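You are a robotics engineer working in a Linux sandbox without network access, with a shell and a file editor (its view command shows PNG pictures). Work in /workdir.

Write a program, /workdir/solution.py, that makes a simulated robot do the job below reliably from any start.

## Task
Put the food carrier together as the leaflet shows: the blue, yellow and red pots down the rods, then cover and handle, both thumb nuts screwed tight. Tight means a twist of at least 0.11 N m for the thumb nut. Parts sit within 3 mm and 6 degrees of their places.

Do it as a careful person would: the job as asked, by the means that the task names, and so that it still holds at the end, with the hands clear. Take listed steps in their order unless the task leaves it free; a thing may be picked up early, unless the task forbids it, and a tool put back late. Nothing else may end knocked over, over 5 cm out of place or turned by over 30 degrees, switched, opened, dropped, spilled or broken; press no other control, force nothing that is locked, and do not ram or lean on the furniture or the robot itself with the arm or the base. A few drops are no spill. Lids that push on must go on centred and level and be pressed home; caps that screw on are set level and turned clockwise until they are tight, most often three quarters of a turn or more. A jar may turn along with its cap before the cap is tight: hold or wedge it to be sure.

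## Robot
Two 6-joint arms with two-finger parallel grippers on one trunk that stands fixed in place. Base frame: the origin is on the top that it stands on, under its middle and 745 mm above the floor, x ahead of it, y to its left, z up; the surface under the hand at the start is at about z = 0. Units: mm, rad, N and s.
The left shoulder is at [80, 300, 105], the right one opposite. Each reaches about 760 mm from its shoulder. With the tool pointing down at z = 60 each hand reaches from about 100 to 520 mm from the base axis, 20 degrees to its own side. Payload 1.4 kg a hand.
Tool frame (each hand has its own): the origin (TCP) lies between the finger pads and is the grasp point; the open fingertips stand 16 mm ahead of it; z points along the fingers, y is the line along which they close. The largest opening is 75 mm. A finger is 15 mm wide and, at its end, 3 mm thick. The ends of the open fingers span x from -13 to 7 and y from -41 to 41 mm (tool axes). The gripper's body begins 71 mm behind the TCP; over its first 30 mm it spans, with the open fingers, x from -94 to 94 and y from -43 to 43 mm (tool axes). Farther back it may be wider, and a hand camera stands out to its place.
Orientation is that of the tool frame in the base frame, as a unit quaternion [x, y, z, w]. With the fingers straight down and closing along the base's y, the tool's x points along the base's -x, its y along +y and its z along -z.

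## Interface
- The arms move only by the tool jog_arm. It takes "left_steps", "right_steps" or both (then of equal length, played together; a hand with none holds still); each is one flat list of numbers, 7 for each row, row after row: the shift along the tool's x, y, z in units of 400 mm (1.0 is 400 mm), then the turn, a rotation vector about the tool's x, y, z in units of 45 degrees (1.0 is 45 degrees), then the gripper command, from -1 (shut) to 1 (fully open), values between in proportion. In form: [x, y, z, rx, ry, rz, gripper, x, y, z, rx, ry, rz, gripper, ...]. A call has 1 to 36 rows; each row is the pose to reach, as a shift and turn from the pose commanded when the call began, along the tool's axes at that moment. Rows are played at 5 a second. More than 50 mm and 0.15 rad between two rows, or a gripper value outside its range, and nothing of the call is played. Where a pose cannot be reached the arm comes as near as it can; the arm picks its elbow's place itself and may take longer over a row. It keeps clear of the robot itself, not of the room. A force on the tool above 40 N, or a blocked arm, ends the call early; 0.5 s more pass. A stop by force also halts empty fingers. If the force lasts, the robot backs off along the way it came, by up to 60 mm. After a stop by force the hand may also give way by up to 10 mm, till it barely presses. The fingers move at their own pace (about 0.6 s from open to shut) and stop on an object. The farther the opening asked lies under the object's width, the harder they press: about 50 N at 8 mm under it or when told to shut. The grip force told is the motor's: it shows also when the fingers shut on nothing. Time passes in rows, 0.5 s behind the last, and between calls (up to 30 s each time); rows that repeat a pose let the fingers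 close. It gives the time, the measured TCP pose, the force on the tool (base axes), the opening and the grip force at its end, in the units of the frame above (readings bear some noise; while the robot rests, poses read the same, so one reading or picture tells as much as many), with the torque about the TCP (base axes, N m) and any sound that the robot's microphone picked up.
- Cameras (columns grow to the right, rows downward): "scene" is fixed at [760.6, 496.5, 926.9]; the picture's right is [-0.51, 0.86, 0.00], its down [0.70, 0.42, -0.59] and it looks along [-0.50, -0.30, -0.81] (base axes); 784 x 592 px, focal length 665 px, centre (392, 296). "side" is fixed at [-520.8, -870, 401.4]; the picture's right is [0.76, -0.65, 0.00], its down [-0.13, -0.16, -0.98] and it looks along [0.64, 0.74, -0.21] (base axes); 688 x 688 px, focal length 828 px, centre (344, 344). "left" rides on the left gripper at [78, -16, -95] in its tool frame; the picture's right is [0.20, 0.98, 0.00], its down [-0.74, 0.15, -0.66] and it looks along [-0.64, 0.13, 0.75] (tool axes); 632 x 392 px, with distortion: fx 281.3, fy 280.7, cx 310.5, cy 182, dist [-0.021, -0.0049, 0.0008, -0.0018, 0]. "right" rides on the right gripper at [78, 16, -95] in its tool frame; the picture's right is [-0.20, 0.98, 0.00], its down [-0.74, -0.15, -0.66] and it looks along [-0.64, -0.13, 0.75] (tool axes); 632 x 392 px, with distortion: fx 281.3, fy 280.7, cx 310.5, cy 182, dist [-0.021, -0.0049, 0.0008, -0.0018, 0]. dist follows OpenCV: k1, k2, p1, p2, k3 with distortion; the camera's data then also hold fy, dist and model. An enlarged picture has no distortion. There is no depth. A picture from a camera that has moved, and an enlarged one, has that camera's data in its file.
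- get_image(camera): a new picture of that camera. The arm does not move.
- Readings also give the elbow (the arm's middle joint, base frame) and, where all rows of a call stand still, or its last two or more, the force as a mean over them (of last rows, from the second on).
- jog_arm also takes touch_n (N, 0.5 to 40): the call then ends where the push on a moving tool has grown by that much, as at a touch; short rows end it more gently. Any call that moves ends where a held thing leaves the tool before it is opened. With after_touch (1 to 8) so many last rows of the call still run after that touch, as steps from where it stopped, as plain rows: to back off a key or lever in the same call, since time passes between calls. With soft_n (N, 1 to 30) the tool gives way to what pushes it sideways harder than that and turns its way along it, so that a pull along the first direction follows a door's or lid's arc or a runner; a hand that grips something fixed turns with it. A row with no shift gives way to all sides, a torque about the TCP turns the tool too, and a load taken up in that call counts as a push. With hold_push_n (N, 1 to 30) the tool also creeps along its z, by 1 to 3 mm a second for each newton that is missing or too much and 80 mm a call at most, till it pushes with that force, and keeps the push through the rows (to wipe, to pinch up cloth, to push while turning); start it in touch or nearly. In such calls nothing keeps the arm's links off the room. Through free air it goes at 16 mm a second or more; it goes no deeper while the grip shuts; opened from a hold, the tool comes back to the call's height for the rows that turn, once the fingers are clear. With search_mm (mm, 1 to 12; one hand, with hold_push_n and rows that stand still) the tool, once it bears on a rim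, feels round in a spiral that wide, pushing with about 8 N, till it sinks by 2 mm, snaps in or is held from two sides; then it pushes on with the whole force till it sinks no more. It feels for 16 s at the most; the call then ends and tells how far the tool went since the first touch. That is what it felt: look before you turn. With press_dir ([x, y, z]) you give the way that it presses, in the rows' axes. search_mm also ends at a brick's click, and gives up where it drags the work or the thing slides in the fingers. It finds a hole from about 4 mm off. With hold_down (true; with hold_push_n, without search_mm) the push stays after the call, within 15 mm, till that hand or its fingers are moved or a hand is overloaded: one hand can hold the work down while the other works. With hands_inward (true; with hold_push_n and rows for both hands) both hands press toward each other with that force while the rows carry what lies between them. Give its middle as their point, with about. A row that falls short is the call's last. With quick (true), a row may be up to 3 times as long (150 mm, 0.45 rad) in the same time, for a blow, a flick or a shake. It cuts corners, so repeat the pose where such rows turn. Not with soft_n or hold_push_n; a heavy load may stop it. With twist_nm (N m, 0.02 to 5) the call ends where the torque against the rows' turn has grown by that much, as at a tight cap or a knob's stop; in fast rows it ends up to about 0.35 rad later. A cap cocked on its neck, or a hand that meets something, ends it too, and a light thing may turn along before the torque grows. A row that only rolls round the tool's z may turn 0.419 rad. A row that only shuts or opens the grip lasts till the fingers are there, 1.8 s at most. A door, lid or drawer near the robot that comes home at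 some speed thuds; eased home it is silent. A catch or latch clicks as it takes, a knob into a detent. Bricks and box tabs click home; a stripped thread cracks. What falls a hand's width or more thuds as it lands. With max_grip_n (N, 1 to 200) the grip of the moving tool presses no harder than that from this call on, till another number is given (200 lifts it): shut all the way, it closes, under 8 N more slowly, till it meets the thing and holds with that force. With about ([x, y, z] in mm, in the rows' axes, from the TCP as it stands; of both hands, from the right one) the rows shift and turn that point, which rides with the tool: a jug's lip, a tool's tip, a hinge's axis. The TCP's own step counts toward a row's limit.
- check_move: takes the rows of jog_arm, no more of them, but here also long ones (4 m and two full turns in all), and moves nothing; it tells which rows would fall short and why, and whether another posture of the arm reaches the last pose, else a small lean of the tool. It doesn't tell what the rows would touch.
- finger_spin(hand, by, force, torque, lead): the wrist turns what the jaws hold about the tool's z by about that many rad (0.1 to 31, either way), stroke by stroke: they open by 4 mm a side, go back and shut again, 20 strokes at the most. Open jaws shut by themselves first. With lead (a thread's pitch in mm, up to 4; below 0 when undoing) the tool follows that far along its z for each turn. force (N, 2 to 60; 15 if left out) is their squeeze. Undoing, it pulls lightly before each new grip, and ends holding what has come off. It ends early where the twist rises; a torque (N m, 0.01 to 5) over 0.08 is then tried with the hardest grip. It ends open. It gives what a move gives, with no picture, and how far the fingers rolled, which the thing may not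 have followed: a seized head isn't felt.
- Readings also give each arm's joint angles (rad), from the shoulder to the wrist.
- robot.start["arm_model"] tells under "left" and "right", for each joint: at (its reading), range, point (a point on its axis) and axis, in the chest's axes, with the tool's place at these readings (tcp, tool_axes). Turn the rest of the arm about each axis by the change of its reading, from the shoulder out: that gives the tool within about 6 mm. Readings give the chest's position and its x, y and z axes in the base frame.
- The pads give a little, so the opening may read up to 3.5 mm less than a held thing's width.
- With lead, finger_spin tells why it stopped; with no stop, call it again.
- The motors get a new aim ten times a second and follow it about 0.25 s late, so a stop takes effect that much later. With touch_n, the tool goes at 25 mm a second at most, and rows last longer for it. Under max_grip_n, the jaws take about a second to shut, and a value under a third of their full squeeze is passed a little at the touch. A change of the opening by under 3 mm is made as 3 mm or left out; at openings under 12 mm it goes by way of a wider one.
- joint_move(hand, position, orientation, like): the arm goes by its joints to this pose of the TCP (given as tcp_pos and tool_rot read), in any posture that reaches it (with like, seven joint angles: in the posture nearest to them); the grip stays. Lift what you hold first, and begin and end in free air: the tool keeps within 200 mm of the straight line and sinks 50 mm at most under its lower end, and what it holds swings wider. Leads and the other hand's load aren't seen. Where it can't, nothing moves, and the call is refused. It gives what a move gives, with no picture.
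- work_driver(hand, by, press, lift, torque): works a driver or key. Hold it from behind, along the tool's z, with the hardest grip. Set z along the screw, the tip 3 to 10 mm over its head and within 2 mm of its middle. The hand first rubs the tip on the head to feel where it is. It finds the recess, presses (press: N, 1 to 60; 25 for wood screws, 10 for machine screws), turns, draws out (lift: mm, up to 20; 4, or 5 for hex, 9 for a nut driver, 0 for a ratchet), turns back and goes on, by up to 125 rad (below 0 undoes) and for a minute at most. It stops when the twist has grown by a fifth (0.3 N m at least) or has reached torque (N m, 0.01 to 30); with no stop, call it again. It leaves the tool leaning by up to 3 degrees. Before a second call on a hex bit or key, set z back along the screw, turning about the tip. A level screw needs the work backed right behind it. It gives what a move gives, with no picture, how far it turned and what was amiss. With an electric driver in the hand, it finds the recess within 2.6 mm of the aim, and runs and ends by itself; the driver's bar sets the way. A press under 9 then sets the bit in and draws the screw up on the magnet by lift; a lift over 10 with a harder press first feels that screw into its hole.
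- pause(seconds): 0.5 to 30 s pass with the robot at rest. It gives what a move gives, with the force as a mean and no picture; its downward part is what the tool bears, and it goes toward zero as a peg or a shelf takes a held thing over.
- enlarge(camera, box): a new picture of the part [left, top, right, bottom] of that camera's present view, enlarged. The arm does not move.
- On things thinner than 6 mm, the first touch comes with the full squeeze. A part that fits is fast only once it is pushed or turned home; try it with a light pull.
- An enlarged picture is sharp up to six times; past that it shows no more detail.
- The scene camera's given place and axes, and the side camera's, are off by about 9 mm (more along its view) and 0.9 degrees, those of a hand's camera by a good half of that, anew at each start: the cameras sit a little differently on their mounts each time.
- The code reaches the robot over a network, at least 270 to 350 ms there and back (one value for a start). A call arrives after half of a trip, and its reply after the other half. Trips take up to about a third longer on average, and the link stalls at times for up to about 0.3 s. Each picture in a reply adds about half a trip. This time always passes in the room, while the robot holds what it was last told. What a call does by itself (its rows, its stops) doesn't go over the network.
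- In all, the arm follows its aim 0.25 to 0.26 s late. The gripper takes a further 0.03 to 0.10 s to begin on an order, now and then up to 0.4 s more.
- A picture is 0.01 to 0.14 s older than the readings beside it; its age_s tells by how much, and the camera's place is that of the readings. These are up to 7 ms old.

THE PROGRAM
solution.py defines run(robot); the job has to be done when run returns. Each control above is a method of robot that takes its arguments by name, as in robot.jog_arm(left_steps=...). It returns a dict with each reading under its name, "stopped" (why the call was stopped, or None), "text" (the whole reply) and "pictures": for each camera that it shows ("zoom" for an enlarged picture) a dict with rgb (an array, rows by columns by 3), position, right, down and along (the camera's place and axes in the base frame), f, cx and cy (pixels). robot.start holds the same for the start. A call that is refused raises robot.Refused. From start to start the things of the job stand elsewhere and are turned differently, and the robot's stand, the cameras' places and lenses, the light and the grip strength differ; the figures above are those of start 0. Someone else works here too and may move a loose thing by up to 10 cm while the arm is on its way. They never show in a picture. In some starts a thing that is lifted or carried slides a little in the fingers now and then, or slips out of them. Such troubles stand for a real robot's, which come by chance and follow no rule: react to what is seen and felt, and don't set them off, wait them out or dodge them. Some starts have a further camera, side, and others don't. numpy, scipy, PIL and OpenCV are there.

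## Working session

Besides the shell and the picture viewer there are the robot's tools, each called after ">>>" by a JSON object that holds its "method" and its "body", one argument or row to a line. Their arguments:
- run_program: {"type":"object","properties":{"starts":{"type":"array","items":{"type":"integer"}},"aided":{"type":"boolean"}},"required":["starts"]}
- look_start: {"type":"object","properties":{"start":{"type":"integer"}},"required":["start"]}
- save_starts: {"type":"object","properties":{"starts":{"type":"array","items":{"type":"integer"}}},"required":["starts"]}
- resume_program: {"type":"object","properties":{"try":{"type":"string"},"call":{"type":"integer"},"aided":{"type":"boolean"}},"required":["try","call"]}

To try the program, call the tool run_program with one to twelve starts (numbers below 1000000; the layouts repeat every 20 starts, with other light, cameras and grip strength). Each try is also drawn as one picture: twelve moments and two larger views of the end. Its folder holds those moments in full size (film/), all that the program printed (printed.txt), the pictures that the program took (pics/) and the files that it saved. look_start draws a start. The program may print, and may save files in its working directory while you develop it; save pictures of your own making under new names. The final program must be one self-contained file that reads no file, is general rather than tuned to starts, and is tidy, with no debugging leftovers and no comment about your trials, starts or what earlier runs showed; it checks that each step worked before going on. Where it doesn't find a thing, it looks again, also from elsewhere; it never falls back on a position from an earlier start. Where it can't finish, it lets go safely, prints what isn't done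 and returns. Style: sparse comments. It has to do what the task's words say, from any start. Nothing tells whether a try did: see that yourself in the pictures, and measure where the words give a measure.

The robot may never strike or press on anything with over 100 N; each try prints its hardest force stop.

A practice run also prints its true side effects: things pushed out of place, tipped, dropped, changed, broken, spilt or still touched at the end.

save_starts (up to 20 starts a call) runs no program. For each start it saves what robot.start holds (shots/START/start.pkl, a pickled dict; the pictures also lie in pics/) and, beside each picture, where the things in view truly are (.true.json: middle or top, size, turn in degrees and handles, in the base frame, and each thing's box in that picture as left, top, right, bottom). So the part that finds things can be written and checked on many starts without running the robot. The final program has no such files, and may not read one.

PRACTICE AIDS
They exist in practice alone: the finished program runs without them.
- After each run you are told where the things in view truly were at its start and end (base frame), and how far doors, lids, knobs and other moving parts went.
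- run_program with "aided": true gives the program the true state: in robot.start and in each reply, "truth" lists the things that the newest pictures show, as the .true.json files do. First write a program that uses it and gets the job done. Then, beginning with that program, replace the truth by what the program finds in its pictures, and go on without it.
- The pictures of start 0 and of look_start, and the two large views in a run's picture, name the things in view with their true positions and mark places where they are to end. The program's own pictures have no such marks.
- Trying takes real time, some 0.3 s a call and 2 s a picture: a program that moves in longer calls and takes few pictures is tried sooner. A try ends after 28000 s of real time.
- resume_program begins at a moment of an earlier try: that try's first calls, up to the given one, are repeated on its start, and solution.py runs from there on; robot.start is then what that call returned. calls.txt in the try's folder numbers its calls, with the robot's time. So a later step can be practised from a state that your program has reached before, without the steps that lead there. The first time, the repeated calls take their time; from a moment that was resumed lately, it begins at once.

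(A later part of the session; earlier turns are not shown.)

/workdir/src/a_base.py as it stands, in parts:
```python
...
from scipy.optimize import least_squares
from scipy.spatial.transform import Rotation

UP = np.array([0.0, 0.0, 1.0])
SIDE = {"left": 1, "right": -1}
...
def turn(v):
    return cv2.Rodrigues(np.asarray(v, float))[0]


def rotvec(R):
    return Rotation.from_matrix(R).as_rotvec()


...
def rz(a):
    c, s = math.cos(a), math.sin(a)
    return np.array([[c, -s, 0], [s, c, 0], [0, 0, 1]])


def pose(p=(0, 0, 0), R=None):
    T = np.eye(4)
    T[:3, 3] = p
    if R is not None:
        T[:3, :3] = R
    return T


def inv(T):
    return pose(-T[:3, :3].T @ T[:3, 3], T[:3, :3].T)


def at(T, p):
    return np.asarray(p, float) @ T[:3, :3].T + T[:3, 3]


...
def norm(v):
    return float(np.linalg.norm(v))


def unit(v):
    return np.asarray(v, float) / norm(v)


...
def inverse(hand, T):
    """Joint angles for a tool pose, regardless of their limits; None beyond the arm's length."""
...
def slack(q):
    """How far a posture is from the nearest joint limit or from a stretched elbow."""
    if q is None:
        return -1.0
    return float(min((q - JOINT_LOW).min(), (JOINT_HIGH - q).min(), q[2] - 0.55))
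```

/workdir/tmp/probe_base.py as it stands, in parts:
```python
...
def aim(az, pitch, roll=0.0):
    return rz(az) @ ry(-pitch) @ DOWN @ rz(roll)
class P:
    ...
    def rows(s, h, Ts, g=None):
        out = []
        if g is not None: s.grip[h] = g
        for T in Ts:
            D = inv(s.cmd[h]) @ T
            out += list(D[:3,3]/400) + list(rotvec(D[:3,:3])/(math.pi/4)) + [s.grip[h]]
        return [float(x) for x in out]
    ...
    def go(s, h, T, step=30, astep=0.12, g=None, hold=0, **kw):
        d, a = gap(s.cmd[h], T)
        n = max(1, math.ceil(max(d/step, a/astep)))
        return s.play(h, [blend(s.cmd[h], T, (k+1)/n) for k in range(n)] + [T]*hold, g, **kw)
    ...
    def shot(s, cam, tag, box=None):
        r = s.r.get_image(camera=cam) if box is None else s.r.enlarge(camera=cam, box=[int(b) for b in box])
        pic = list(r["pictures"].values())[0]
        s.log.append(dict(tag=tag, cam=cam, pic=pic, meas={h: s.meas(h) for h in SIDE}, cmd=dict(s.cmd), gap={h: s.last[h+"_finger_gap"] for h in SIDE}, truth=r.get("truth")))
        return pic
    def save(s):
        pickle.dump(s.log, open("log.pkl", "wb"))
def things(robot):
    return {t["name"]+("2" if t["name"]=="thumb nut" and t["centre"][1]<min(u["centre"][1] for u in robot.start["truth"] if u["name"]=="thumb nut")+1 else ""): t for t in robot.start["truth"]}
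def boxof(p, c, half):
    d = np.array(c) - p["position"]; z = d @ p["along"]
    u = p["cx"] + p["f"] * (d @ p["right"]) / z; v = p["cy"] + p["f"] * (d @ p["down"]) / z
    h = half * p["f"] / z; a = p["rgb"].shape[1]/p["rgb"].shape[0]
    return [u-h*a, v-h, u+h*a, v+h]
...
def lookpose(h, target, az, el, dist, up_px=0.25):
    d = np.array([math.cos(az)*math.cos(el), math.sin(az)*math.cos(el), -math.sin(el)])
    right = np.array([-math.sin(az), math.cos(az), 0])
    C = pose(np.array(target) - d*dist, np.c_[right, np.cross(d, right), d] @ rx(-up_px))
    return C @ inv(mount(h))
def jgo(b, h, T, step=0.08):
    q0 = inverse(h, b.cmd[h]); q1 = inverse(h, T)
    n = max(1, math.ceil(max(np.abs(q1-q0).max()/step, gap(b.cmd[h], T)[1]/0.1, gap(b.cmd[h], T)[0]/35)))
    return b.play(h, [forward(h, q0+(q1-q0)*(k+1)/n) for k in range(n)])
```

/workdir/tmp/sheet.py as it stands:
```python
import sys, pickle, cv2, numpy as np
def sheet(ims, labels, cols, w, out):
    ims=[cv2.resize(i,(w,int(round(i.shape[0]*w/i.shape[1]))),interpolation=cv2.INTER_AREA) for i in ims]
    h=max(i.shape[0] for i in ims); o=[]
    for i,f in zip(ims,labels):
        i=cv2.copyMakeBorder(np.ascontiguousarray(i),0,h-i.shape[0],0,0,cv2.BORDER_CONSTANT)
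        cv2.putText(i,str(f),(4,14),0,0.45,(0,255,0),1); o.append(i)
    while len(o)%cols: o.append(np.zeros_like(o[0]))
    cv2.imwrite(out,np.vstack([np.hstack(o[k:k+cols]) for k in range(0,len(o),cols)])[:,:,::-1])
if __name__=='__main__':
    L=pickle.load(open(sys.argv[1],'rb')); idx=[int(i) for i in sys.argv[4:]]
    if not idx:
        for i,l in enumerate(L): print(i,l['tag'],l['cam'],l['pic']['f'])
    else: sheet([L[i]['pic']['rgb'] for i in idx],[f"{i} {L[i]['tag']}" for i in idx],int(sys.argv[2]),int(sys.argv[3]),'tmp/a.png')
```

View /workdir/tmp/a.png

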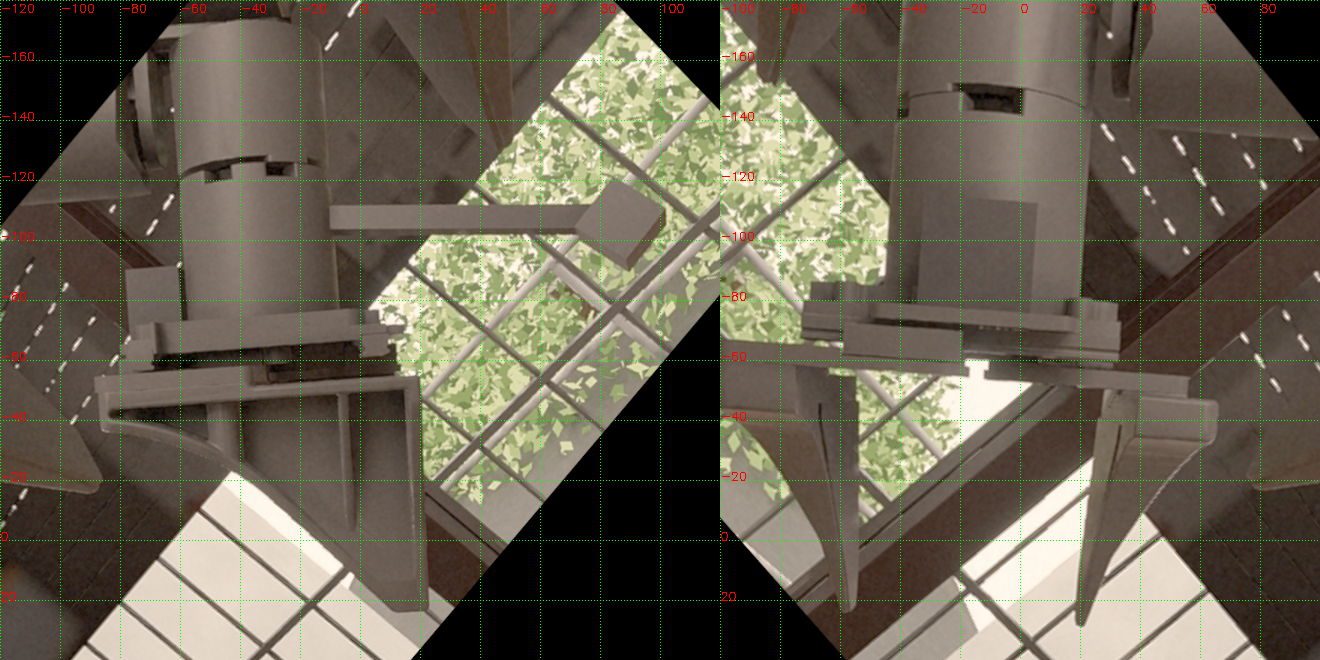

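```bash
cd /workdir
cat > src/b_see.py <<'E'


# ------------------------------------------------------------------ vision
# Parts are found by fitting the outlines of their models to colour edges.

ANY, DARK, LIGHT, GREY = range(4)


def hull(points, grow=0.0):
    planes = np.unique(ConvexHull(np.asarray(points, float)).equations.round(5), axis=0)
    planes[:, 3] -= grow
    return planes


def drum(x, r, z0, z1, sides=12):
    a = np.arange(sides) * 2 * math.pi / sides
    return [(x + r * math.cos(t), r * math.sin(t), z) for t in a for z in (z0, z1)]


def brick(xs, ys, zs):
    return [(x, y, z) for x in xs for y in ys for z in zs]


class Shape:
    """Outline samples (centre, tangent, inward direction, tube radius, weight, look of the inner side) and solids."""

    def __init__(self):
        self.rows = np.zeros((0, 12))
        self.solids = []

    def add(self, centres, tangents, inward, radius, weight, look):
        n = len(centres)
        cols = [centres, np.broadcast_to(tangents, (n, 3)), np.broadcast_to(inward, (n, 3)),
                np.tile([radius, weight, look], (n, 1))]
        self.rows = np.vstack([self.rows, np.hstack(cols)])

    def ring(self, x, z, r, n, weight=1.0, look=ANY, tube=0.0, facing=0.0, span=math.pi):
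        a = facing + span * ((np.arange(n) + 0.5) * 2 / n - 1)
        out = np.c_[np.cos(a), np.sin(a), 0 * a]
        for radius in ((tube, -tube) if tube else (0.0,)):
            self.add([x, 0, z] + r * out, np.cross(UP, out), -out, radius, weight, look)

    def line(self, a, b, n, weight=1.0, look=ANY, tube=0.0, inward=(0, 0, 0)):
        a, b = np.array(a, float), np.array(b, float)
        centres = a + np.outer((np.arange(n) + 0.5) / n, b - a)
        for radius in ((tube, -tube) if tube else (0.0,)):
            self.add(centres, unit(b - a), inward, radius, weight, look)

    def solid(self, points, grow=-0.4):
        self.solids.append(hull(points, grow))

    def outline(self, eye):
        """Points, tangents and inward directions of the outline as seen from eye (own frame)."""
        c, t, inward, radius = self.rows[:, :3], self.rows[:, 3:6], self.rows[:, 6:9], self.rows[:, 9:10]
        v = eye - c
        v -= t * (v * t).sum(1, keepdims=True)
        d = np.linalg.norm(v, axis=1, keepdims=True) + 1e-9
        v /= d
        s = np.minimum(np.abs(radius) / d, 1.0)
        side = np.cross(t, v) * np.sign(radius)
        return c + np.abs(radius) * (side * np.sqrt(1 - s * s) + v * s), t, np.where(radius != 0, -side, inward)


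class Body:
    """A pose to be estimated, with its prior: covariance of shift and turn about its origin, in base axes."""

    def __init__(self, T, cov=None, shape=None):
        self.shape = shape
        self.expect(T, cov)

    def expect(self, T, cov=None):
        self.T, self.prior, self.cov = T.copy(), T.copy(), cov
        return self

    def drift(self):
        return np.r_[self.T[:3, 3] - self.prior[:3, 3], rotvec(self.T[:3, :3] @ self.prior[:3, :3].T)]

    def blocks(self):
        return [(self.T, planes) for planes in self.shape.solids]


def spread(xy, z, tilt, yaw):
    return np.diag(np.square([xy, xy, z, tilt, tilt, yaw]))


def nudge(T, d):
    return pose(T[:3, 3] + d[:3], turn(d[3:]) @ T[:3, :3])


def camera_pose(pic):
    u, _, vt = np.linalg.svd(np.c_[pic["right"], pic["down"], pic["along"]])
    return pose(pic["position"], u @ vt)


class View:
    """An undistorted picture; cam is the Body of the camera that took it, blocks hide things in it."""

    def __init__(self, pic, cam, blocks=()):
        self.cam, self.blocks = cam, list(blocks)
        self.f = np.array([pic["f"], pic.get("fy", pic["f"])], float)
        self.c = np.array([pic["cx"], pic["cy"]], float) - 0.5
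        self.rgb = np.asarray(pic["rgb"])
        self.size = np.array(self.rgb.shape[1::-1])
        r, g, b = cv2.split(cv2.GaussianBlur(self.rgb.astype(np.float32), (0, 0), 0.8))
        self.image = cv2.merge([(r + g + b) / 3, 1.1 * (r - b), 1.1 * (g - (r + b) / 2)])

    def project(self, X):
        x = at(inv(self.cam.T), X)
        z = np.maximum(x[..., 2:], 1.0)
        return x[..., :2] / z * self.f + self.c, z[..., 0]

    def sample(self, image, uv):
        uv = uv.astype(np.float32)
        return cv2.remap(image, uv[..., 0], uv[..., 1], cv2.INTER_LINEAR, borderMode=cv2.BORDER_REPLICATE)


def hidden(X, eye, blocks):
    out = np.zeros(len(X), bool)
    for T, planes in blocks:
        back = inv(T)
        start = at(back, X) @ planes[:, :3].T + planes[:, 3]
        end = planes[:, :3] @ at(back, eye) + planes[:, 3]
        t = start / np.where(start == end, 1e-9, start - end)
        enter = np.where(start > 0, np.where(end > 0, 2.0, t), 0.0).max(1)
        leave = np.where((start <= 0) & (end > 0), t, 1.0).min(1)
        out |= enter < leave
    return out


class Trace:
    """The visible outline of a body in a view, and the edges found across it."""

    def __init__(self, view, body, others=(), border=3):
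        self.view, self.body = view, body
        eye = view.cam.T[:3, 3]
        P, t, inward = body.shape.outline(at(inv(body.T), eye))
        X, R = at(body.T, P), body.T[:3, :3]
        uv, depth = view.project(X)
        along = view.project(X + 0.1 * t @ R.T)[0] - uv
        length = np.linalg.norm(along, axis=1) + 1e-9
        along /= length[:, None]
        normal = np.c_[along[:, 1], -along[:, 0]]
        normal[((view.project(X + 0.1 * inward @ R.T)[0] - uv) * normal).sum(1) > 0] *= -1
        scale = view.f[0] / depth
        squash = np.minimum(length / (0.1 * scale), 1.0)
        keep = (depth > 20) & (uv > -0.5 + border).all(1) & (uv < view.size - 0.5 - border).all(1) & (squash > 0.2)
        blocks = view.blocks + [b for other in {body, *others} for b in other.blocks()]
        keep[keep] = ~hidden(X[keep], eye, blocks)
        self.index = np.flatnonzero(keep)
        self.P, self.uv, self.along, self.normal = P[keep], uv[keep], along[keep], normal[keep]
        self.scale = scale[keep]
        self.weight = body.shape.rows[keep, 10] * squash[keep]
        self.look = body.shape.rows[keep, 11]
        self.match = np.zeros(len(self.P))

    def response(self, grad, level):
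        """Edge strength from the colour change going outward, by the look that the inner side should have."""
        look = self.look.reshape((-1,) + (1,) * (grad.ndim - 2))
        size = np.sqrt((grad * grad).sum(-1))
        light = grad[..., 0]
        warmer = grad[..., 1] - light * level[..., 1] / (level[..., 0] + 5)
        size = np.select([look == DARK, look == LIGHT, look == GREY],
                         [np.where(light > 0, size, 0.25 * size), np.where(light < 0, size, 0.25 * size),
                          np.where(warmer > 0, size, 0.5 * size)], size)
        return size / (level[..., 0] + 25)

    def find_edges(self, reach):
        """Keeps the strongest few edges within reach (mm) of every sample."""
        if not len(self.P):
            return
        n = int(np.clip(reach * np.median(self.scale), 3, 40)) + 2
        across = np.arange(-n, n + 1)
        uv = self.uv[:, None] + across[None, :, None] * self.normal[:, None]
        profile = sum(self.view.sample(self.view.image, uv + k * self.along[:, None]) for k in (-1.5, 0, 1.5)) / 3
        s = self.response((profile[:, 2:] - profile[:, :-2]) / 2, profile[:, 1:-1])
        a, b, c = s[:, :-2], s[:, 1:-1], s[:, 2:]
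        peak = np.where((b > a) & (b >= c), b, 0.0)
        offset = across[2:-2] + np.clip(0.5 * (a - c) / np.minimum(a - 2 * b + c, -1e-9), -0.5, 0.5)
        best = np.argsort(-peak, axis=1)[:, :4]
        self.offset = np.take_along_axis(offset, best, 1)
        strength = np.take_along_axis(peak, best, 1)
        self.strength = strength ** 2 / (strength ** 2 + 0.025 ** 2) * np.sqrt(strength / (strength[:, :1] + 1e-9))

    def terms(self, blur):
        """Residuals (px), weights and gradients by the world point, edges being assigned within blur (mm)."""
        view = self.view
        X = at(self.body.T, self.P)
        uv, depth = view.project(X)
        miss = ((uv - self.uv) * self.normal).sum(1)[:, None] - self.offset
        sigma = np.hypot(blur * self.scale, 0.7)
        p = self.strength * np.exp(-0.5 * (miss / sigma[:, None]) ** 2)
        total = p.sum(1) + 1e-9
        self.match = total / (total + 0.15)
        n = self.normal * view.f
        a = np.c_[n, -(self.normal * (uv - view.c)).sum(1)] / depth[:, None] @ view.cam.T[:3, :3].T
        noise = np.hypot(0.25 * self.scale, 0.8)
        return (p * miss).sum(1) / total, self.weight * self.match / noise ** 2, a, X

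    def quality(self):
        return float((self.weight * self.match).sum() / (self.weight.sum() + 2.0))


def fit(pairs, others=(), reach=3.0):
    """Adjusts all bodies and cameras of the (view, body) pairs that have a covariance; returns the traces."""
    bodies = list(dict.fromkeys(b for _, b in pairs))
    free = [b for b in dict.fromkeys(bodies + [v.cam for v, _ in pairs]) if b.cov is not None]
    slot = {b: slice(6 * k, 6 * k + 6) for k, b in enumerate(free)}
    stages = [r for r in (12.0, 6.0, 3.0, 1.5) if r < reach * 0.7]
    for r in [reach] + stages + [0.8]:
        traces = [Trace(v, b, bodies + list(others)) for v, b in pairs]
        for trace in traces:
            trace.find_edges(1.5 * r)
        for blur in r * np.array([0.6, 0.5, 0.42, 0.35, 0.3, 0.25, 0.25]):
            H, g = np.zeros((6 * len(free),) * 2), np.zeros(6 * len(free))
            for b in free:
                H[slot[b], slot[b]] = np.linalg.inv(b.cov)
                g[slot[b]] = H[slot[b], slot[b]] @ b.drift()
            for trace in traces:
                if not len(trace.P):
                    continue
                miss, w, a, X = trace.terms(blur)
                J = np.zeros((len(X), len(g)))
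                for b, sign in ((trace.body, 1), (trace.view.cam, -1)):
                    if b in slot:
                        J[:, slot[b]] = sign * np.c_[a, np.cross(X - b.T[:3, 3], a)]
                w = w / (1 + blur * blur)
                H += J.T @ (J * w[:, None])
                g += J.T @ (w * miss)
            if not free:
                continue
            step = -np.linalg.solve(H, g)
            for b in free:
                b.T = nudge(b.T, step[slot[b]])
    if free:
        cov = np.linalg.inv(H)
        for b in free:
            b.post = cov[slot[b], slot[b]]
    return traces


def shift_scores(traces, reach):
    """How well the outlines match the picture at each shift, up to reach (px); returns shifts and scores."""
    view = traces[0].view
    step = max(1.0, reach / 22, 0.5 * np.median(np.concatenate([t.scale for t in traces])))
    level = cv2.GaussianBlur(view.image, (0, 0), 0.6 * step)
    gy, gx = np.gradient(level, axis=(0, 1))
    n = int(reach / step) + 1
    shifts = step * np.stack(np.meshgrid(*[np.arange(-n, n + 1)] * 2), -1)
    score = np.zeros(shifts.shape[0] * shifts.shape[1])
    for t in traces:
        uv = t.uv[:, None] + shifts.reshape(1, -1, 2)
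        x, y, base = (view.sample(im, uv) for im in (gx, gy, level))
        across = t.response(x * t.normal[:, :1, None] + y * t.normal[:, 1:, None], base)
        askew = np.linalg.norm(x * t.along[:, :1, None] + y * t.along[:, 1:, None], axis=-1) / (base[..., 0] + 25)
        s = np.maximum(across - 1.5 * askew, 0) * (0.5 + 0.5 * step)
        score += t.weight @ (s / (s + 0.04))
    return shifts, score.reshape(shifts.shape[:2]) / sum(t.weight.sum() for t in traces)


def peaks(score, count, apart=5):
    found = np.argwhere(score == ndimage.maximum_filter(score, apart))
    return [tuple(k) for k in found[np.argsort(-score[tuple(found.T)])][:count]]
E
sed -i 's/^from scipy.spatial.transform/from scipy.spatial import ConvexHull\nfrom scipy.spatial.transform/' src/a_base.py
cat > tmp/shapes_par.py <<'E'
L = 72.0
PAR = dict(
 pot=dict(Rb=59.3, rho=1.2, R=59.8, zb=1.0, lt=39.0, lb=27.0, lr=8.5, hr=4.2),
 cover=dict(R=60.0, zt=6.0, lt=8.5, lb=1.0, lr=8.5, hr=4.2, kr=11.0, kb=16.0, kf=2.5, sr=8.0),
 handle=dict(fr=12.0, ft=3.0, hr=4.2, ux=38.0, ut=3.0, H=54.0, gz=45.0, gr=8.0),
 frame=dict(R=58.0, t=4.0, aw=9.0, ae=81.0, rr=3.1, H=153.0, tz=140.0, tr=3.2),
 nut=dict(R=12.8, tr=11.8, hr=3.2, zb=4.0),
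)
def lugs(s, p):
    for k in (-1, 1):
        f = 0 if k > 0 else math.pi
        s.ring(k*L, p['lt'], p['lr'], 18, 1, GREY, facing=f, span=2.3)
        s.ring(k*L, p['lt'], p['hr'], 12, 1)
        s.ring(k*L, p['lb'], p['lr'], 14, 0.4, facing=f, span=2.3)
        s.line((k*L,0,p['lb']), (k*L,0,p['lt']), 4, 0.5, tube=p['lr'])
        s.solid(drum(k*L, p['lr'], p['lb'], p['lt']))
def make(kind, p):
    s = Shape()
    if kind == 'pot':
        s.ring(0, 43-p['rho'], p['Rb'], 100, 1, DARK, tube=p['rho'])
        s.line((0,0,4), (0,0,38), 10, 0.6, tube=p['R'])
        s.ring(0, p['zb'], p['R'], 80, 0.3)
        lugs(s, p); s.solid(drum(0, 59.5, 0.5, 40.3, 32))
    if kind == 'cover':
        s.ring(0, p['zt'], p['R'], 100, 1, LIGHT)
        lugs(s, p)
        s.line((0,0,p['kb']+1), (0,0,26), 4, 1, DARK, tube=p['kr'])
        s.ring(0, 29-p['kf'], p['kr']-p['kf'], 20, 1, DARK, tube=p['kf']); s.rows = s.rows
        s.ring(0, p['kb'], p['kr'], 20, 0.5, DARK)
        s.ring(0, p['zt'], p['sr'], 16, 0.5, DARK)
        s.solid(drum(0, 60, 2, p['zt'], 32)); s.solid(drum(0, p['kr'], p['kb'], 26.5, 16)+drum(0, p['kr']-2, 28, 29, 16), -0.3); s.solid(drum(0, p['sr'], 5, 18))
        for k in (-1,1): s.solid(brick((k*55,k*66),(-5,5),(2,p['lt'])), 0.5)
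    if kind == 'handle':
        for k in (-1, 1):
            f = 0 if k > 0 else math.pi
            s.ring(k*L, p['ft'], p['fr'], 16, 1, GREY, facing=f, span=math.pi/2)
            s.ring(k*L, 0, p['fr'], 16, 0.3, facing=f, span=math.pi/2)
            s.ring(k*L, p['ft'], p['hr'], 12, 1)
            xo = k*(p['ux']+p['ut']/2); xi = k*(p['ux']-p['ut']/2)
            for j in (-1, 1):
                s.line((xo, j*p['fr'], p['ft']), (k*L, j*p['fr'], p['ft']), 10, 1, GREY, inward=(0,-j,0))
                for x in (xo, xi): s.line((x, j*p['fr'], p['ft']), (x, j*p['fr'], p['H']), 12, 0.5)
            for x in (xo, xi): s.line((x,-p['fr'],p['H']), (x,p['fr'],p['H']), 8, 0.7)
            s.solid(brick((xi,xo),(-p['fr'],p['fr']),(0,p['H'])))
            s.solid(brick((xi,),(-p['fr'],p['fr']),(0,p['ft']))+drum(k*L,p['fr'],0,p['ft']))
        s.line((-34,0,p['gz']), (34,0,p['gz']), 20, 1, tube=p['gr'])
        s.solid([(z, y, p['gz']+x) for x,y,z in drum(0,p['gr'],-37,37)])
    if kind == 'frame':
        for f in (math.pi/2, -math.pi/2):
            s.ring(0, p['t'], p['R'], 45, 1, GREY, facing=f, span=math.pi/2-0.17)
            s.ring(0, 0, p['R'], 45, 0.3, facing=f, span=math.pi/2-0.17)
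        for k in (-1, 1):
            for j in (-1, 1): s.line((k*58, j*p['aw'], p['t']), (k*p['ae'], j*p['aw'], p['t']), 7, 1, GREY, inward=(0,-j,0))
            s.line((k*p['ae'], -p['aw'], p['t']), (k*p['ae'], p['aw'], p['t']), 6, 1, GREY, inward=(-k,0,0))
            s.line((k*L,0,6), (k*L,0,p['tz']), 36, 0.6, tube=p['rr'])
            s.line((k*L,0,p['tz']), (k*L,0,p['H']-2), 6, 1.5, tube=p['tr'])
            s.ring(k*L, p['H']-1.5, 1.3, 10, 1, tube=1.5)
            s.solid(drum(k*L, 3, 4, p['H']-2, 8)+drum(k*L, 1.8, p['H']-1, p['H'], 8), -0.2)
        s.solid(drum(0, p['R'], 0, p['t'], 32)); s.solid(brick((-81,81),(-p['aw'],p['aw']),(0,p['t'])))
    if kind == 'nut':
        s.ring(0, 16, p['hr'], 12, 1.5, DARK)
        s.ring(0, 16, p['tr'], 30, 1)
        s.ring(0, p['zb'], p['R'], 30, 0.6)
        s.line((0,0,p['zb']), (0,0,15), 6, 1, tube=p['R'])
        s.solid(drum(0, 12.5, p['zb'], 15.8, 16))
    return s
E
cat > tmp/dev.py <<'E'
import pickle, sys, time, json, glob
sys.path.insert(0,'/workdir/tmp')
from sheet import sheet
def draw(view, traces, up=1.0, crop=False):
    im = (255*(view.rgb/255.)**0.7).astype('uint8'); im = cv2.resize(im, None, fx=up, fy=up, interpolation=cv2.INTER_CUBIC); pts=[]
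    for t in traces:
        if t.view is not view or not len(t.P): continue
        uv = view.project(at(t.body.T, t.P))[0]; pts.append(uv)
        for p, m in zip(uv, t.match):
            cv2.circle(im, tuple(int(round(v)) for v in ((p+.5)*up-.5)*16), 16, (0,255,0) if m > .5 else (255,0,255), -1, cv2.LINE_AA, 4)
    if crop and pts:
        p=np.vstack(pts)*up; lo=np.maximum(p.min(0)-25,0).astype(int); hi=(p.max(0)+25).astype(int); im=im[lo[1]:hi[1],lo[0]:hi[0]]
    return im
E
cat > tmp/geo.py <<'E'
for f in ('src/a_base.py','src/b_see.py','tmp/shapes_par.py','tmp/dev.py'): exec(open(f).read())
import os
if os.path.exists('tmp/par.json'): 
    for k,v in json.load(open('tmp/par.json')).items(): PAR[k].update({a:b for a,b in v.items() if a in PAR[k]})
LG=pickle.load(open('runs/004_start1/log.pkl','rb'))
tr={'carrier frame':(389,165,0,-72),'blue enamel pot':(320,-83,5,0),'yellow enamel pot':(305,605,5,2),'red enamel pot':(310,455,5,2),'enamel cover':(320,-233,5,0),'carrying handle':(443,535,5,-88),'thumb nut':(452,-98,5,0),'thumb nut2':(452,-178,5,0)}
kind=sys.argv[1]
items=[]
for i,l in enumerate(LG):
    n=l['tag'][2:]
    if l['tag'].startswith('z ') and kind in n: items.append((l['pic'],tr[n],l['cam']))
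import json as js
from PIL import Image
def ld(p):
    d=js.load(open(p+'.json')); d['rgb']=np.array(Image.open(p+'.png').convert('RGB')); return d
ex={'frame':[('002',(400,175,0,80)),('003',(400,175,0,80))],'pot':[('006',(320,387,5,0)),('007',(320,387,5,0))],'cover':[('008',(320,-283,5,0)),('009',(320,-283,5,0))],'handle':[('012',(455,462,5,-90))],'nut':[('009',(452,-228,5,0)),('015',(452,-228,5,0)),('016',(452,-228,5,0))]}
for k,t in ex[kind]: items.append((ld(f'runs/002_start3/pics/{k}_zoom'),t,'scene'))
p=PAR[kind]; shape=make(kind,p); prs=[]
for pic,t,cam in items:
    c=Body(camera_pose(pic), spread(10,10,.06,.06) if cam!='scene' else spread(10,10,.012,.012)); v=View(pic,c); b=Body(pose(t[:3],rz(math.radians(t[3]))),None,shape)
    T=Trace(v,b); sh,sc=shift_scores([T],30*np.median(T.scale)); best=None
    for k in peaks(sc,3):
        d=sh[k]/v.f; c.T=c.prior@pose(R=turn([d[1],-d[0],0])); tt=fit([(v,b)],reach=5)[0]
        if best is None or tt.quality()>best[0]: best=(tt.quality(),c.T.copy())
    c.T=best[1]; prs.append((v,b))
keys=list(p); p0=dict(PAR[kind])
for it in range(8):
    shape=make(kind,p); trs=[]
    for v,b in prs: b.shape=shape; trs.append(fit([(v,b)],reach=2.5 if it<4 else 1.2)[0])
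    n=len(keys); H=np.eye(n)/9; g=np.zeros(n)
    pert=[make(kind,{**p,k:p[k]+.01}) for k in keys]
    for t in trs:
        t.find_edges(2); miss,w,a,X=t.terms(0.8 if it<4 else .3); eye=at(inv(t.body.T),t.view.cam.T[:3,3]); P0=shape.outline(eye)[0][t.index]
        Jp=np.stack([(((s.outline(eye)[0][t.index]-P0)/.01)@t.body.T[:3,:3].T*a).sum(1) for s in pert],1)
        Jc=-np.c_[a,np.cross(X-t.view.cam.T[:3,3],a)]
        Hc=Jc.T@(Jc*w[:,None])+np.linalg.inv(t.view.cam.cov); Hpc=Jp.T@(Jc*w[:,None]); K=Hpc@np.linalg.inv(Hc)
        H+=Jp.T@(Jp*w[:,None])-K@Hpc.T; g+=Jp.T@(w*miss)-K@(Jc.T@(w*miss)+np.linalg.solve(t.view.cam.cov,t.view.cam.drift()))
    st=-np.linalg.solve(H,g)*1.3
    for k,s in zip(keys,st): p[k]+=float(s)
sd=np.sqrt(np.diag(np.linalg.inv(H)))
print(kind,{k:f"{p[k]:.2f}±{s:.2f}" for k,s in zip(keys,sd)})
for t,it in zip(trs,items): d=t.view.cam.drift(); print(it[2],round(t.quality(),2),np.round(d[:3],1),np.round(np.degrees(d[3:]),1))
json.dump(PAR,open('tmp/par.json','w'))
sheet([draw(t.view,[t],1.5,True) for t in trs],range(len(trs)),4,400,f'tmp/geo_{kind}.png')
E
time python3 tmp/geo.py pot
```

```text
pot {'Rb': '59.27±0.03', 'rho': '0.97±0.01', 'R': '59.96±0.05', 'zb': '4.66±0.11', 'lt': '39.35±0.04', 'lb': '27.36±0.13', 'lr': '8.47±0.03', 'hr': '3.90±0.03'}
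scene 0.84 [ 4.7 -6.3 15.6] [0.7 0.4 0.3]
scene 0.83 [ 6.9 -6.6 15.5] [0.8 0.5 0.5]
scene 0.84 [ 6.7 -5.5 15.1] [0.7 0.5 0.5]
left 0.83 [-6.8  0.3  8.9] [-0.9 -1.6  0. ]
left 0.82 [-10.1  -1.9   6.5] [-0.5 -1.5 -0.2]
left 0.79 [-8.8 -2.6  9. ] [-0.8 -1.7 -0.2]
right 0.85 [ -4.    8.3 -10.5] [-0.2 -1.9 -1.2]
right 0.84 [-2.3  9.6 -7.4] [ 0.2 -1.7 -1.4]
scene 0.83 [-6.3 -6.5 15.2] [-0.3 -0.2  0.4]
scene 0.82 [-2.8 -1.9  3.6] [-0.  -0.6  0.3]
real	0m3.208s
user	0m3.906s
sys	0m0.362s
```

```bash
cd /workdir; for k in pot cover cover handle handle frame frame nut nut; do python3 tmp/geo.py $k > tmp/o_$k.txt; done; for k in pot cover handle frame nut; do head -1 tmp/o_$k.txt; tail -n +2 tmp/o_$k.txt | awk '{printf "%s %s; ",$1,$2}'; echo; done; python3 -c "
import cv2,numpy as np
a=[cv2.imread(f'tmp/geo_{k}.png') for k in ('cover','handle')]
cv2.imwrite('tmp/a.png',np.vstack(a))
a=[cv2.imread(f'tmp/geo_{k}.png') for k in ('frame','nut')]
cv2.imwrite('tmp/b.png',cv2.resize(np.vstack(a),None,fx=.7,fy=.7,interpolation=3)); print([x.shape for x in a])"
```

```text
pot {'Rb': '59.27±0.03', 'rho': '0.97±0.01', 'R': '59.96±0.05', 'zb': '4.66±0.11', 'lt': '39.35±0.04', 'lb': '27.36±0.13', 'lr': '8.47±0.03', 'hr': '3.90±0.03'}
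scene 0.84; scene 0.83; scene 0.84; left 0.83; left 0.82; left 0.79; right 0.84; right 0.84; scene 0.83; scene 0.82; 
cover {'R': '58.52±0.06', 'zt': '11.21±0.09', 'lt': '13.46±0.10', 'lb': '5.85±0.22', 'lr': '8.36±0.05', 'hr': '3.89±0.06', 'kr': '11.44±0.04', 'kb': '18.00±0.20', 'kf': '0.04±0.03', 'sr': '8.35±0.12'}
scene 0.78; right 0.82; right 0.77; scene 0.78; scene 0.72; 
handle {'fr': '11.47±0.05', 'ft': '4.08±0.22', 'hr': '3.80±0.07', 'ux': '34.14±0.06', 'ut': '0.01±0.10', 'H': '54.31±0.29', 'gz': '45.01±0.27', 'gr': '8.24±0.05'}
scene 0.75; left 0.75; scene 0.78; 
frame {'R': '58.01±0.04', 't': '3.19±0.18', 'aw': '9.15±0.05', 'ae': '81.07±0.09', 'rr': '2.87±0.02', 'H': '151.09±0.25', 'tz': '143.57±3.00', 'tr': '2.54±3.00'}
scene 0.83; left 0.8; left 0.79; left 0.78; right 0.62; right 0.64; right 0.68; scene 0.81; scene 0.64; 
nut {'R': '13.17±0.06', 'tr': '11.97±0.05', 'hr': '3.20±0.04', 'zb': '5.11±0.10'}
scene 0.82; scene 0.83; right 0.82; right 0.83; scene 0.82; scene 0.83; scene 0.83; 
[(1863, 1600, 3), (824, 1600, 3)]
```

View /workdir/tmp/a.png

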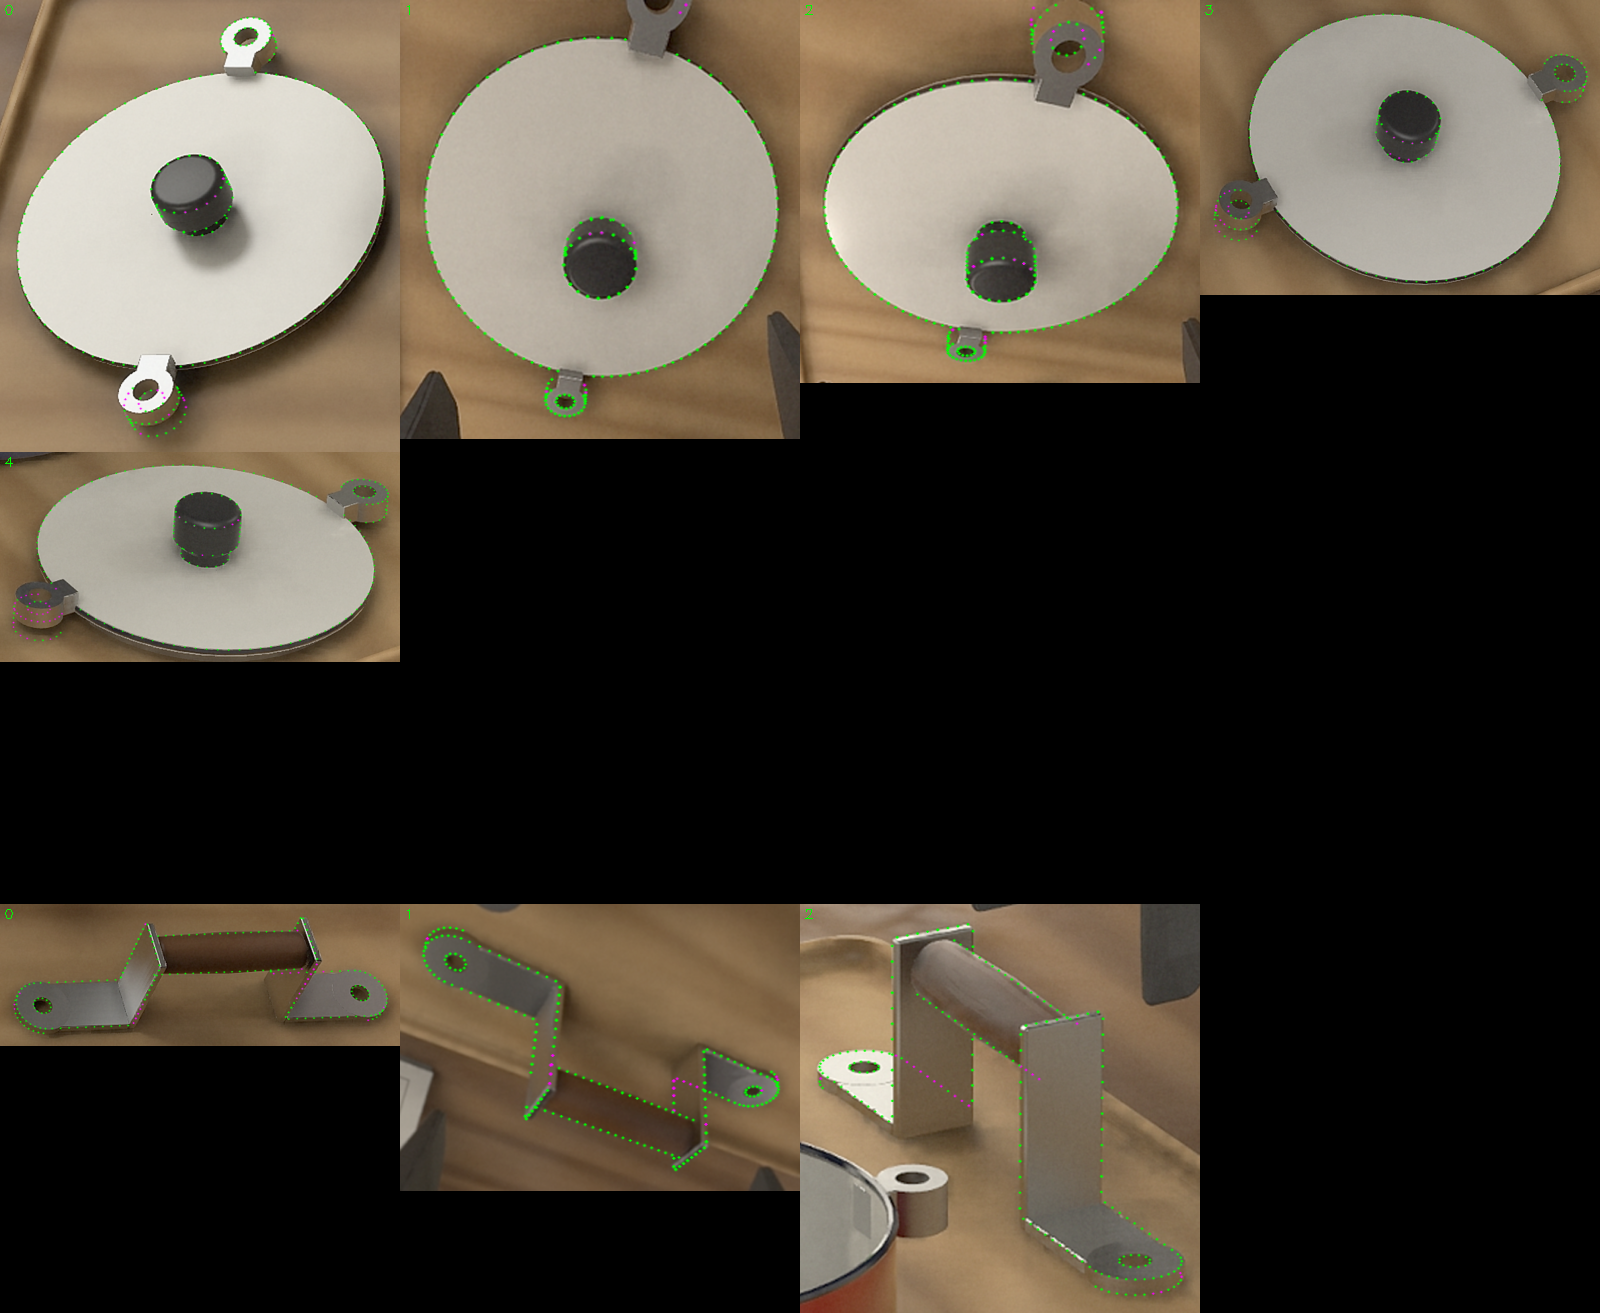

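```bash
cd /workdir; cat > tmp/p4.py <<'E'
def run(robot):
    b = P(robot); th = things(robot)
    home = {h: pose([250, 300*SIDE[h], 260], aim(0, math.radians(30))) for h in SIDE}
    for h in SIDE:
        b.go(h, pose([330, 300*SIDE[h], 160], aim(0, math.radians(8)))); jgo(b, h, home[h])
    fr = th["carrier frame"]; F = pose(fr["centre"][:2]+[0], rz(math.radians(fr["yaw"])))
    tip = min((at(F, [k*72,0,145]) for k in (-1,1)), key=lambda p: p[1])
    C = lambda n: np.array(th[n]["centre"])
    h = "right"
    plan = [("enamel cover", C("enamel cover"), 0.0, 30, 220, 65), ("enamel cover", C("enamel cover"), 0.5, 25, 260, 65), ("enamel cover", C("enamel cover"), -0.5, 50, 260, 80),
            ("thumb nut2", C("thumb nut2"), 0.3, 20, 220, 25), ("blue enamel pot", C("blue enamel pot"), 0.2, 25, 260, 70),
            ("carrier frame", C("carrier frame"), 0, 30, 330, 120), ("carrier frame", C("carrier frame"), 0.3, 15, 330, 110),("carrier frame", C("carrier frame"), -0.2, 45, 330, 120),
            ("tip", tip, 0, 5, 190, 22), ("tip", tip, 0, 35, 190, 22)]
    for n, c, daz, el, dist, half in plan:
        az0 = math.atan2(c[1]-300*SIDE[h], c[0]-60)
        T = lookpose(h, c, az0+daz, math.radians(el), dist); q = inverse(h, T)
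        print(n, daz, el, dist, np.round(T[:3,3]), slack(q))
        if slack(q) < 0.02 or T[2,3] < 75: continue
        jgo(b, h, T)
        pic = robot.get_image(camera=h)["pictures"][h]
        b.shot(h, "z "+n, np.clip(boxof(pic, c, half), 0, [632,392,632,392]))
    jgo(b, h, home[h])
    for cam in ("scene", "side"):
        sc = robot.start["pictures"][cam]; w = sc["rgb"].shape[1::-1]*2
        for n in ("carrier frame", "enamel cover", "carrying handle", "blue enamel pot"):
            b.shot(cam, "z "+n, np.clip(boxof(sc, C(n), 115 if "frame" in n else 90), 0, w))
    b.save()
E
cat src/a_base.py tmp/probe_base.py tmp/p4.py > solution.py
```

```text
(no output)
```

>>> {"method": "run_program", "body": {
  "starts": [1],
  "aided": true
}}

```text
start 1: the program ran to its end; ended at 45 s after 34 calls; force stops 0; side effects: none; picture: runs/006_start1/film.png
truly, at the start (base frame, mm): carrier frame middle [389.0, 165.0, 76.0], turned -72.0 degrees; blue enamel pot middle [320.0, -83.0, 27.0], turned 0.0 degrees; yellow enamel pot middle [305.0, 605.0, 27.0], turned 2.0 degrees; red enamel pot middle [310.0, 455.0, 27.0], turned 2.0 degrees; enamel cover middle [320.0, -233.0, 20.0], turned 0.0 degrees; carrying handle middle [443.0, 535.0, 32.0], turned -88.0 degrees; thumb nut middle [452.0, -98.0, 13.0], turned -90.0 degrees; thumb nut middle [452.0, -178.0, 13.0], turned -90.0 degrees; cover tray middle [355.0, -158.0, 6.0], turned -90.0 degrees; food carrier leaflet middle [609.0, 262.0, 133.0], turned -91.0 degrees; pot tray middle [343.0, 532.0, 6.0], turned -88.0 degrees; pane tray middle [200.0, -153.0, -149.0], turned -90.0 degrees
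truly, at the end (base frame, mm): carrier frame middle [389.0, 165.0, 76.0], turned -72.0 degrees; blue enamel pot middle [320.0, -83.0, 27.0], turned 0.0 degrees; yellow enamel pot middle [305.0, 605.0, 27.0], turned 2.0 degrees; red enamel pot middle [310.0, 455.0, 27.0], turned 2.0 degrees; enamel cover middle [320.0, -233.0, 20.0], turned 0.0 degrees; carrying handle middle [443.0, 535.0, 32.0], turned -88.0 degrees; thumb nut middle [452.0, -98.0, 13.0], turned -90.0 degrees; thumb nut middle [452.0, -178.0, 13.0], turned -90.0 degrees; cover tray middle [355.0, -158.0, 6.0], turned -90.0 degrees; pot tray middle [343.0, 532.0, 6.0], turned -88.0 degrees; food carrier leaflet middle [609.0, 262.0, 133.0], turned -91.0 degrees
enamel cover 0.0 30 220 [ 250. -251.   94.] 0.589412793283747
!! time_s: 10.3
left_tcp_pos: [252.7, 297.7, 261.7]
left_tool_rot: [0.001, 0.964, -0.004, 0.266]
left_wrist_force: [1.0, 0.8, 1.0]
left_torque: [-0.05, -0.06, 0.0]
left_finger_gap: 74.9
left_grasp_force: 0.0
left_joint angles: [0.005, -0.456, 0.0, 1.637, 1.422, 1.566, 0.005]
left_elbow: [-36.0, 301.1, 341.9]
right_tcp_pos: [252.9, -250.5, 104.7]
right_tool_rot: [-0.202, 0.938, 0.014, 0.282]
right_wrist_force: [1.8, 0.2, 1.1]
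right_torque: [0.07, 0.06, -0.02]
right_finger_gap: 74.9
right_grasp_force: 0.1
right_joint angles: [0.297, -0.681, 0.0, 2.412, 0.836, 1.59, -0.134]
right_elbow: [-79.8, -343.2, 310.1]
right hand out of reach, approached as far as the arm can: row 11 (row 11: the arm would meet the robot's body; short by 9.0 mm and 0.017 rad)
right joints allow a turn about the tool's z of: [2.443, -2.094]
chest position: [-0.0, 0.0, 105.1]
chest axes: [[1.0, 0.0, 0.0], [0.0, 1.0, 0.0], [0.0, 0.0, 1.0]]
enamel cover 0.5 25 260 [ 237. -311.  105.] 0.4314642481954516
enamel cover -0.5 50 260 [ 254. -217.  145.] 0.2729967146727146
thumb nut2 0.3 20 220 [ 383. -225.   74.] 0.7050305780448958
blue enamel pot 0.2 25 260 [ 249. -172.  112.] 0.6524242681922576
carrier frame 0 30 330 [293.  29. 205.] 0.5269136300454054
carrier frame 0.3 15 330 [329. -20. 158.] 1.0189068613139127
carrier frame -0.2 45 330 [296.  77. 244.] -1.0
tip 0 5 190 [367.  47. 179.] 1.1784441801777845
tip 0 35 190 [385.  66. 208.] -1.0
```

```bash
cd /workdir
python3 - <<'E'
import json
s=open('tmp/geo.py').read()
s=s.replace("LG=pickle.load(open('runs/004_start1/log.pkl','rb'))","LG=pickle.load(open('runs/004_start1/log.pkl','rb'))+pickle.load(open('runs/006_start1/log.pkl','rb'))")
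s=s.replace("if cam!='scene'","if cam in SIDE").replace("keys=list(p);","keys=[k for k in p if k not in sys.argv[2:]];")
open('tmp/geo.py','w').write(s)
P=json.load(open('tmp/par.json'))
P['cover'].update(R=59.6,zt=7,lt=12,lb=4,kr=11,kf=2,kb=15,sr=8)
P['handle'].update(ut=2.5,ux=34,fr=12,ft=4,hr=3.9)
P['frame'].update(tr=3,H=153,t=4)
json.dump(P,open('tmp/par.json','w'))
s=open('tmp/shapes_par.py').read()
s=s.replace("s.solid(drum(k*L, 3, 4, p['H']-2, 8)+drum(k*L, 1.8, p['H']-1, p['H'], 8), -0.2)","s.solid(drum(k*L, 2.6, 4, p['H']-2, 8)+drum(k*L, 1.5, p['H']-1, p['H']-.3, 8), -0.2)")
open('tmp/shapes_par.py','w').write(s)
E
python3 tmp/geo.py cover kf | head -1;python3 tmp/geo.py cover kf | head -1; python3 tmp/geo.py handle ut| head -1; python3 tmp/geo.py frame tz| head -1; python3 tmp/geo.py pot | head -1; python3 tmp/sheet.py runs/006_start1/log.pkl | tr '\n' ';'; rm tmp/a.png; python3 tmp/sheet.py runs/006_start1/log.pkl 2 632 1 3 6 12
```

```text
cover {'R': '60.27±0.04', 'zt': '9.44±0.07', 'lt': '14.59±0.07', 'lb': '6.50±0.14', 'lr': '8.52±0.03', 'hr': '3.93±0.03', 'kr': '11.70±0.03', 'kb': '16.38±0.14', 'sr': '8.65±0.09'}
cover {'R': '60.27±0.04', 'zt': '9.44±0.07', 'lt': '14.59±0.07', 'lb': '6.50±0.14', 'lr': '8.52±0.03', 'hr': '3.93±0.03', 'kr': '11.70±0.03', 'kb': '16.38±0.14', 'sr': '8.65±0.09'}
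handle {'fr': '11.15±0.04', 'ft': '4.14±0.19', 'hr': '3.75±0.06', 'ux': '33.38±0.05', 'H': '54.31±0.24', 'gz': '45.47±0.23', 'gr': '8.24±0.03'}
frame {'R': '57.96±0.03', 't': '3.15±0.14', 'aw': '9.10±0.04', 'ae': '80.90±0.07', 'rr': '2.91±0.02', 'H': '150.66±0.19', 'tr': '2.80±0.02'}
pot {'Rb': '59.27±0.03', 'rho': '0.98±0.01', 'R': '59.96±0.05', 'zb': '4.61±0.09', 'lt': '39.32±0.03', 'lb': '27.34±0.12', 'lr': '8.49±0.03', 'hr': '3.90±0.03'}
0 z enamel cover right 630.9;1 z enamel cover right 753.2;2 z enamel cover right 609.8;3 z blue enamel pot right 697.5;4 z carrier frame right 516.1;5 z carrier frame right 560.7;6 z tip right 1660.5;7 z carrier frame scene 2490.0;8 z enamel cover scene 3462.2;9 z carrying handle scene 3199.2;10 z blue enamel pot scene 3438.6;11 z carrier frame side 4159.5;12 z enamel cover side 4189.7;13 z carrying handle side 6496.3;14 z blue enamel pot side 4588.7;
```

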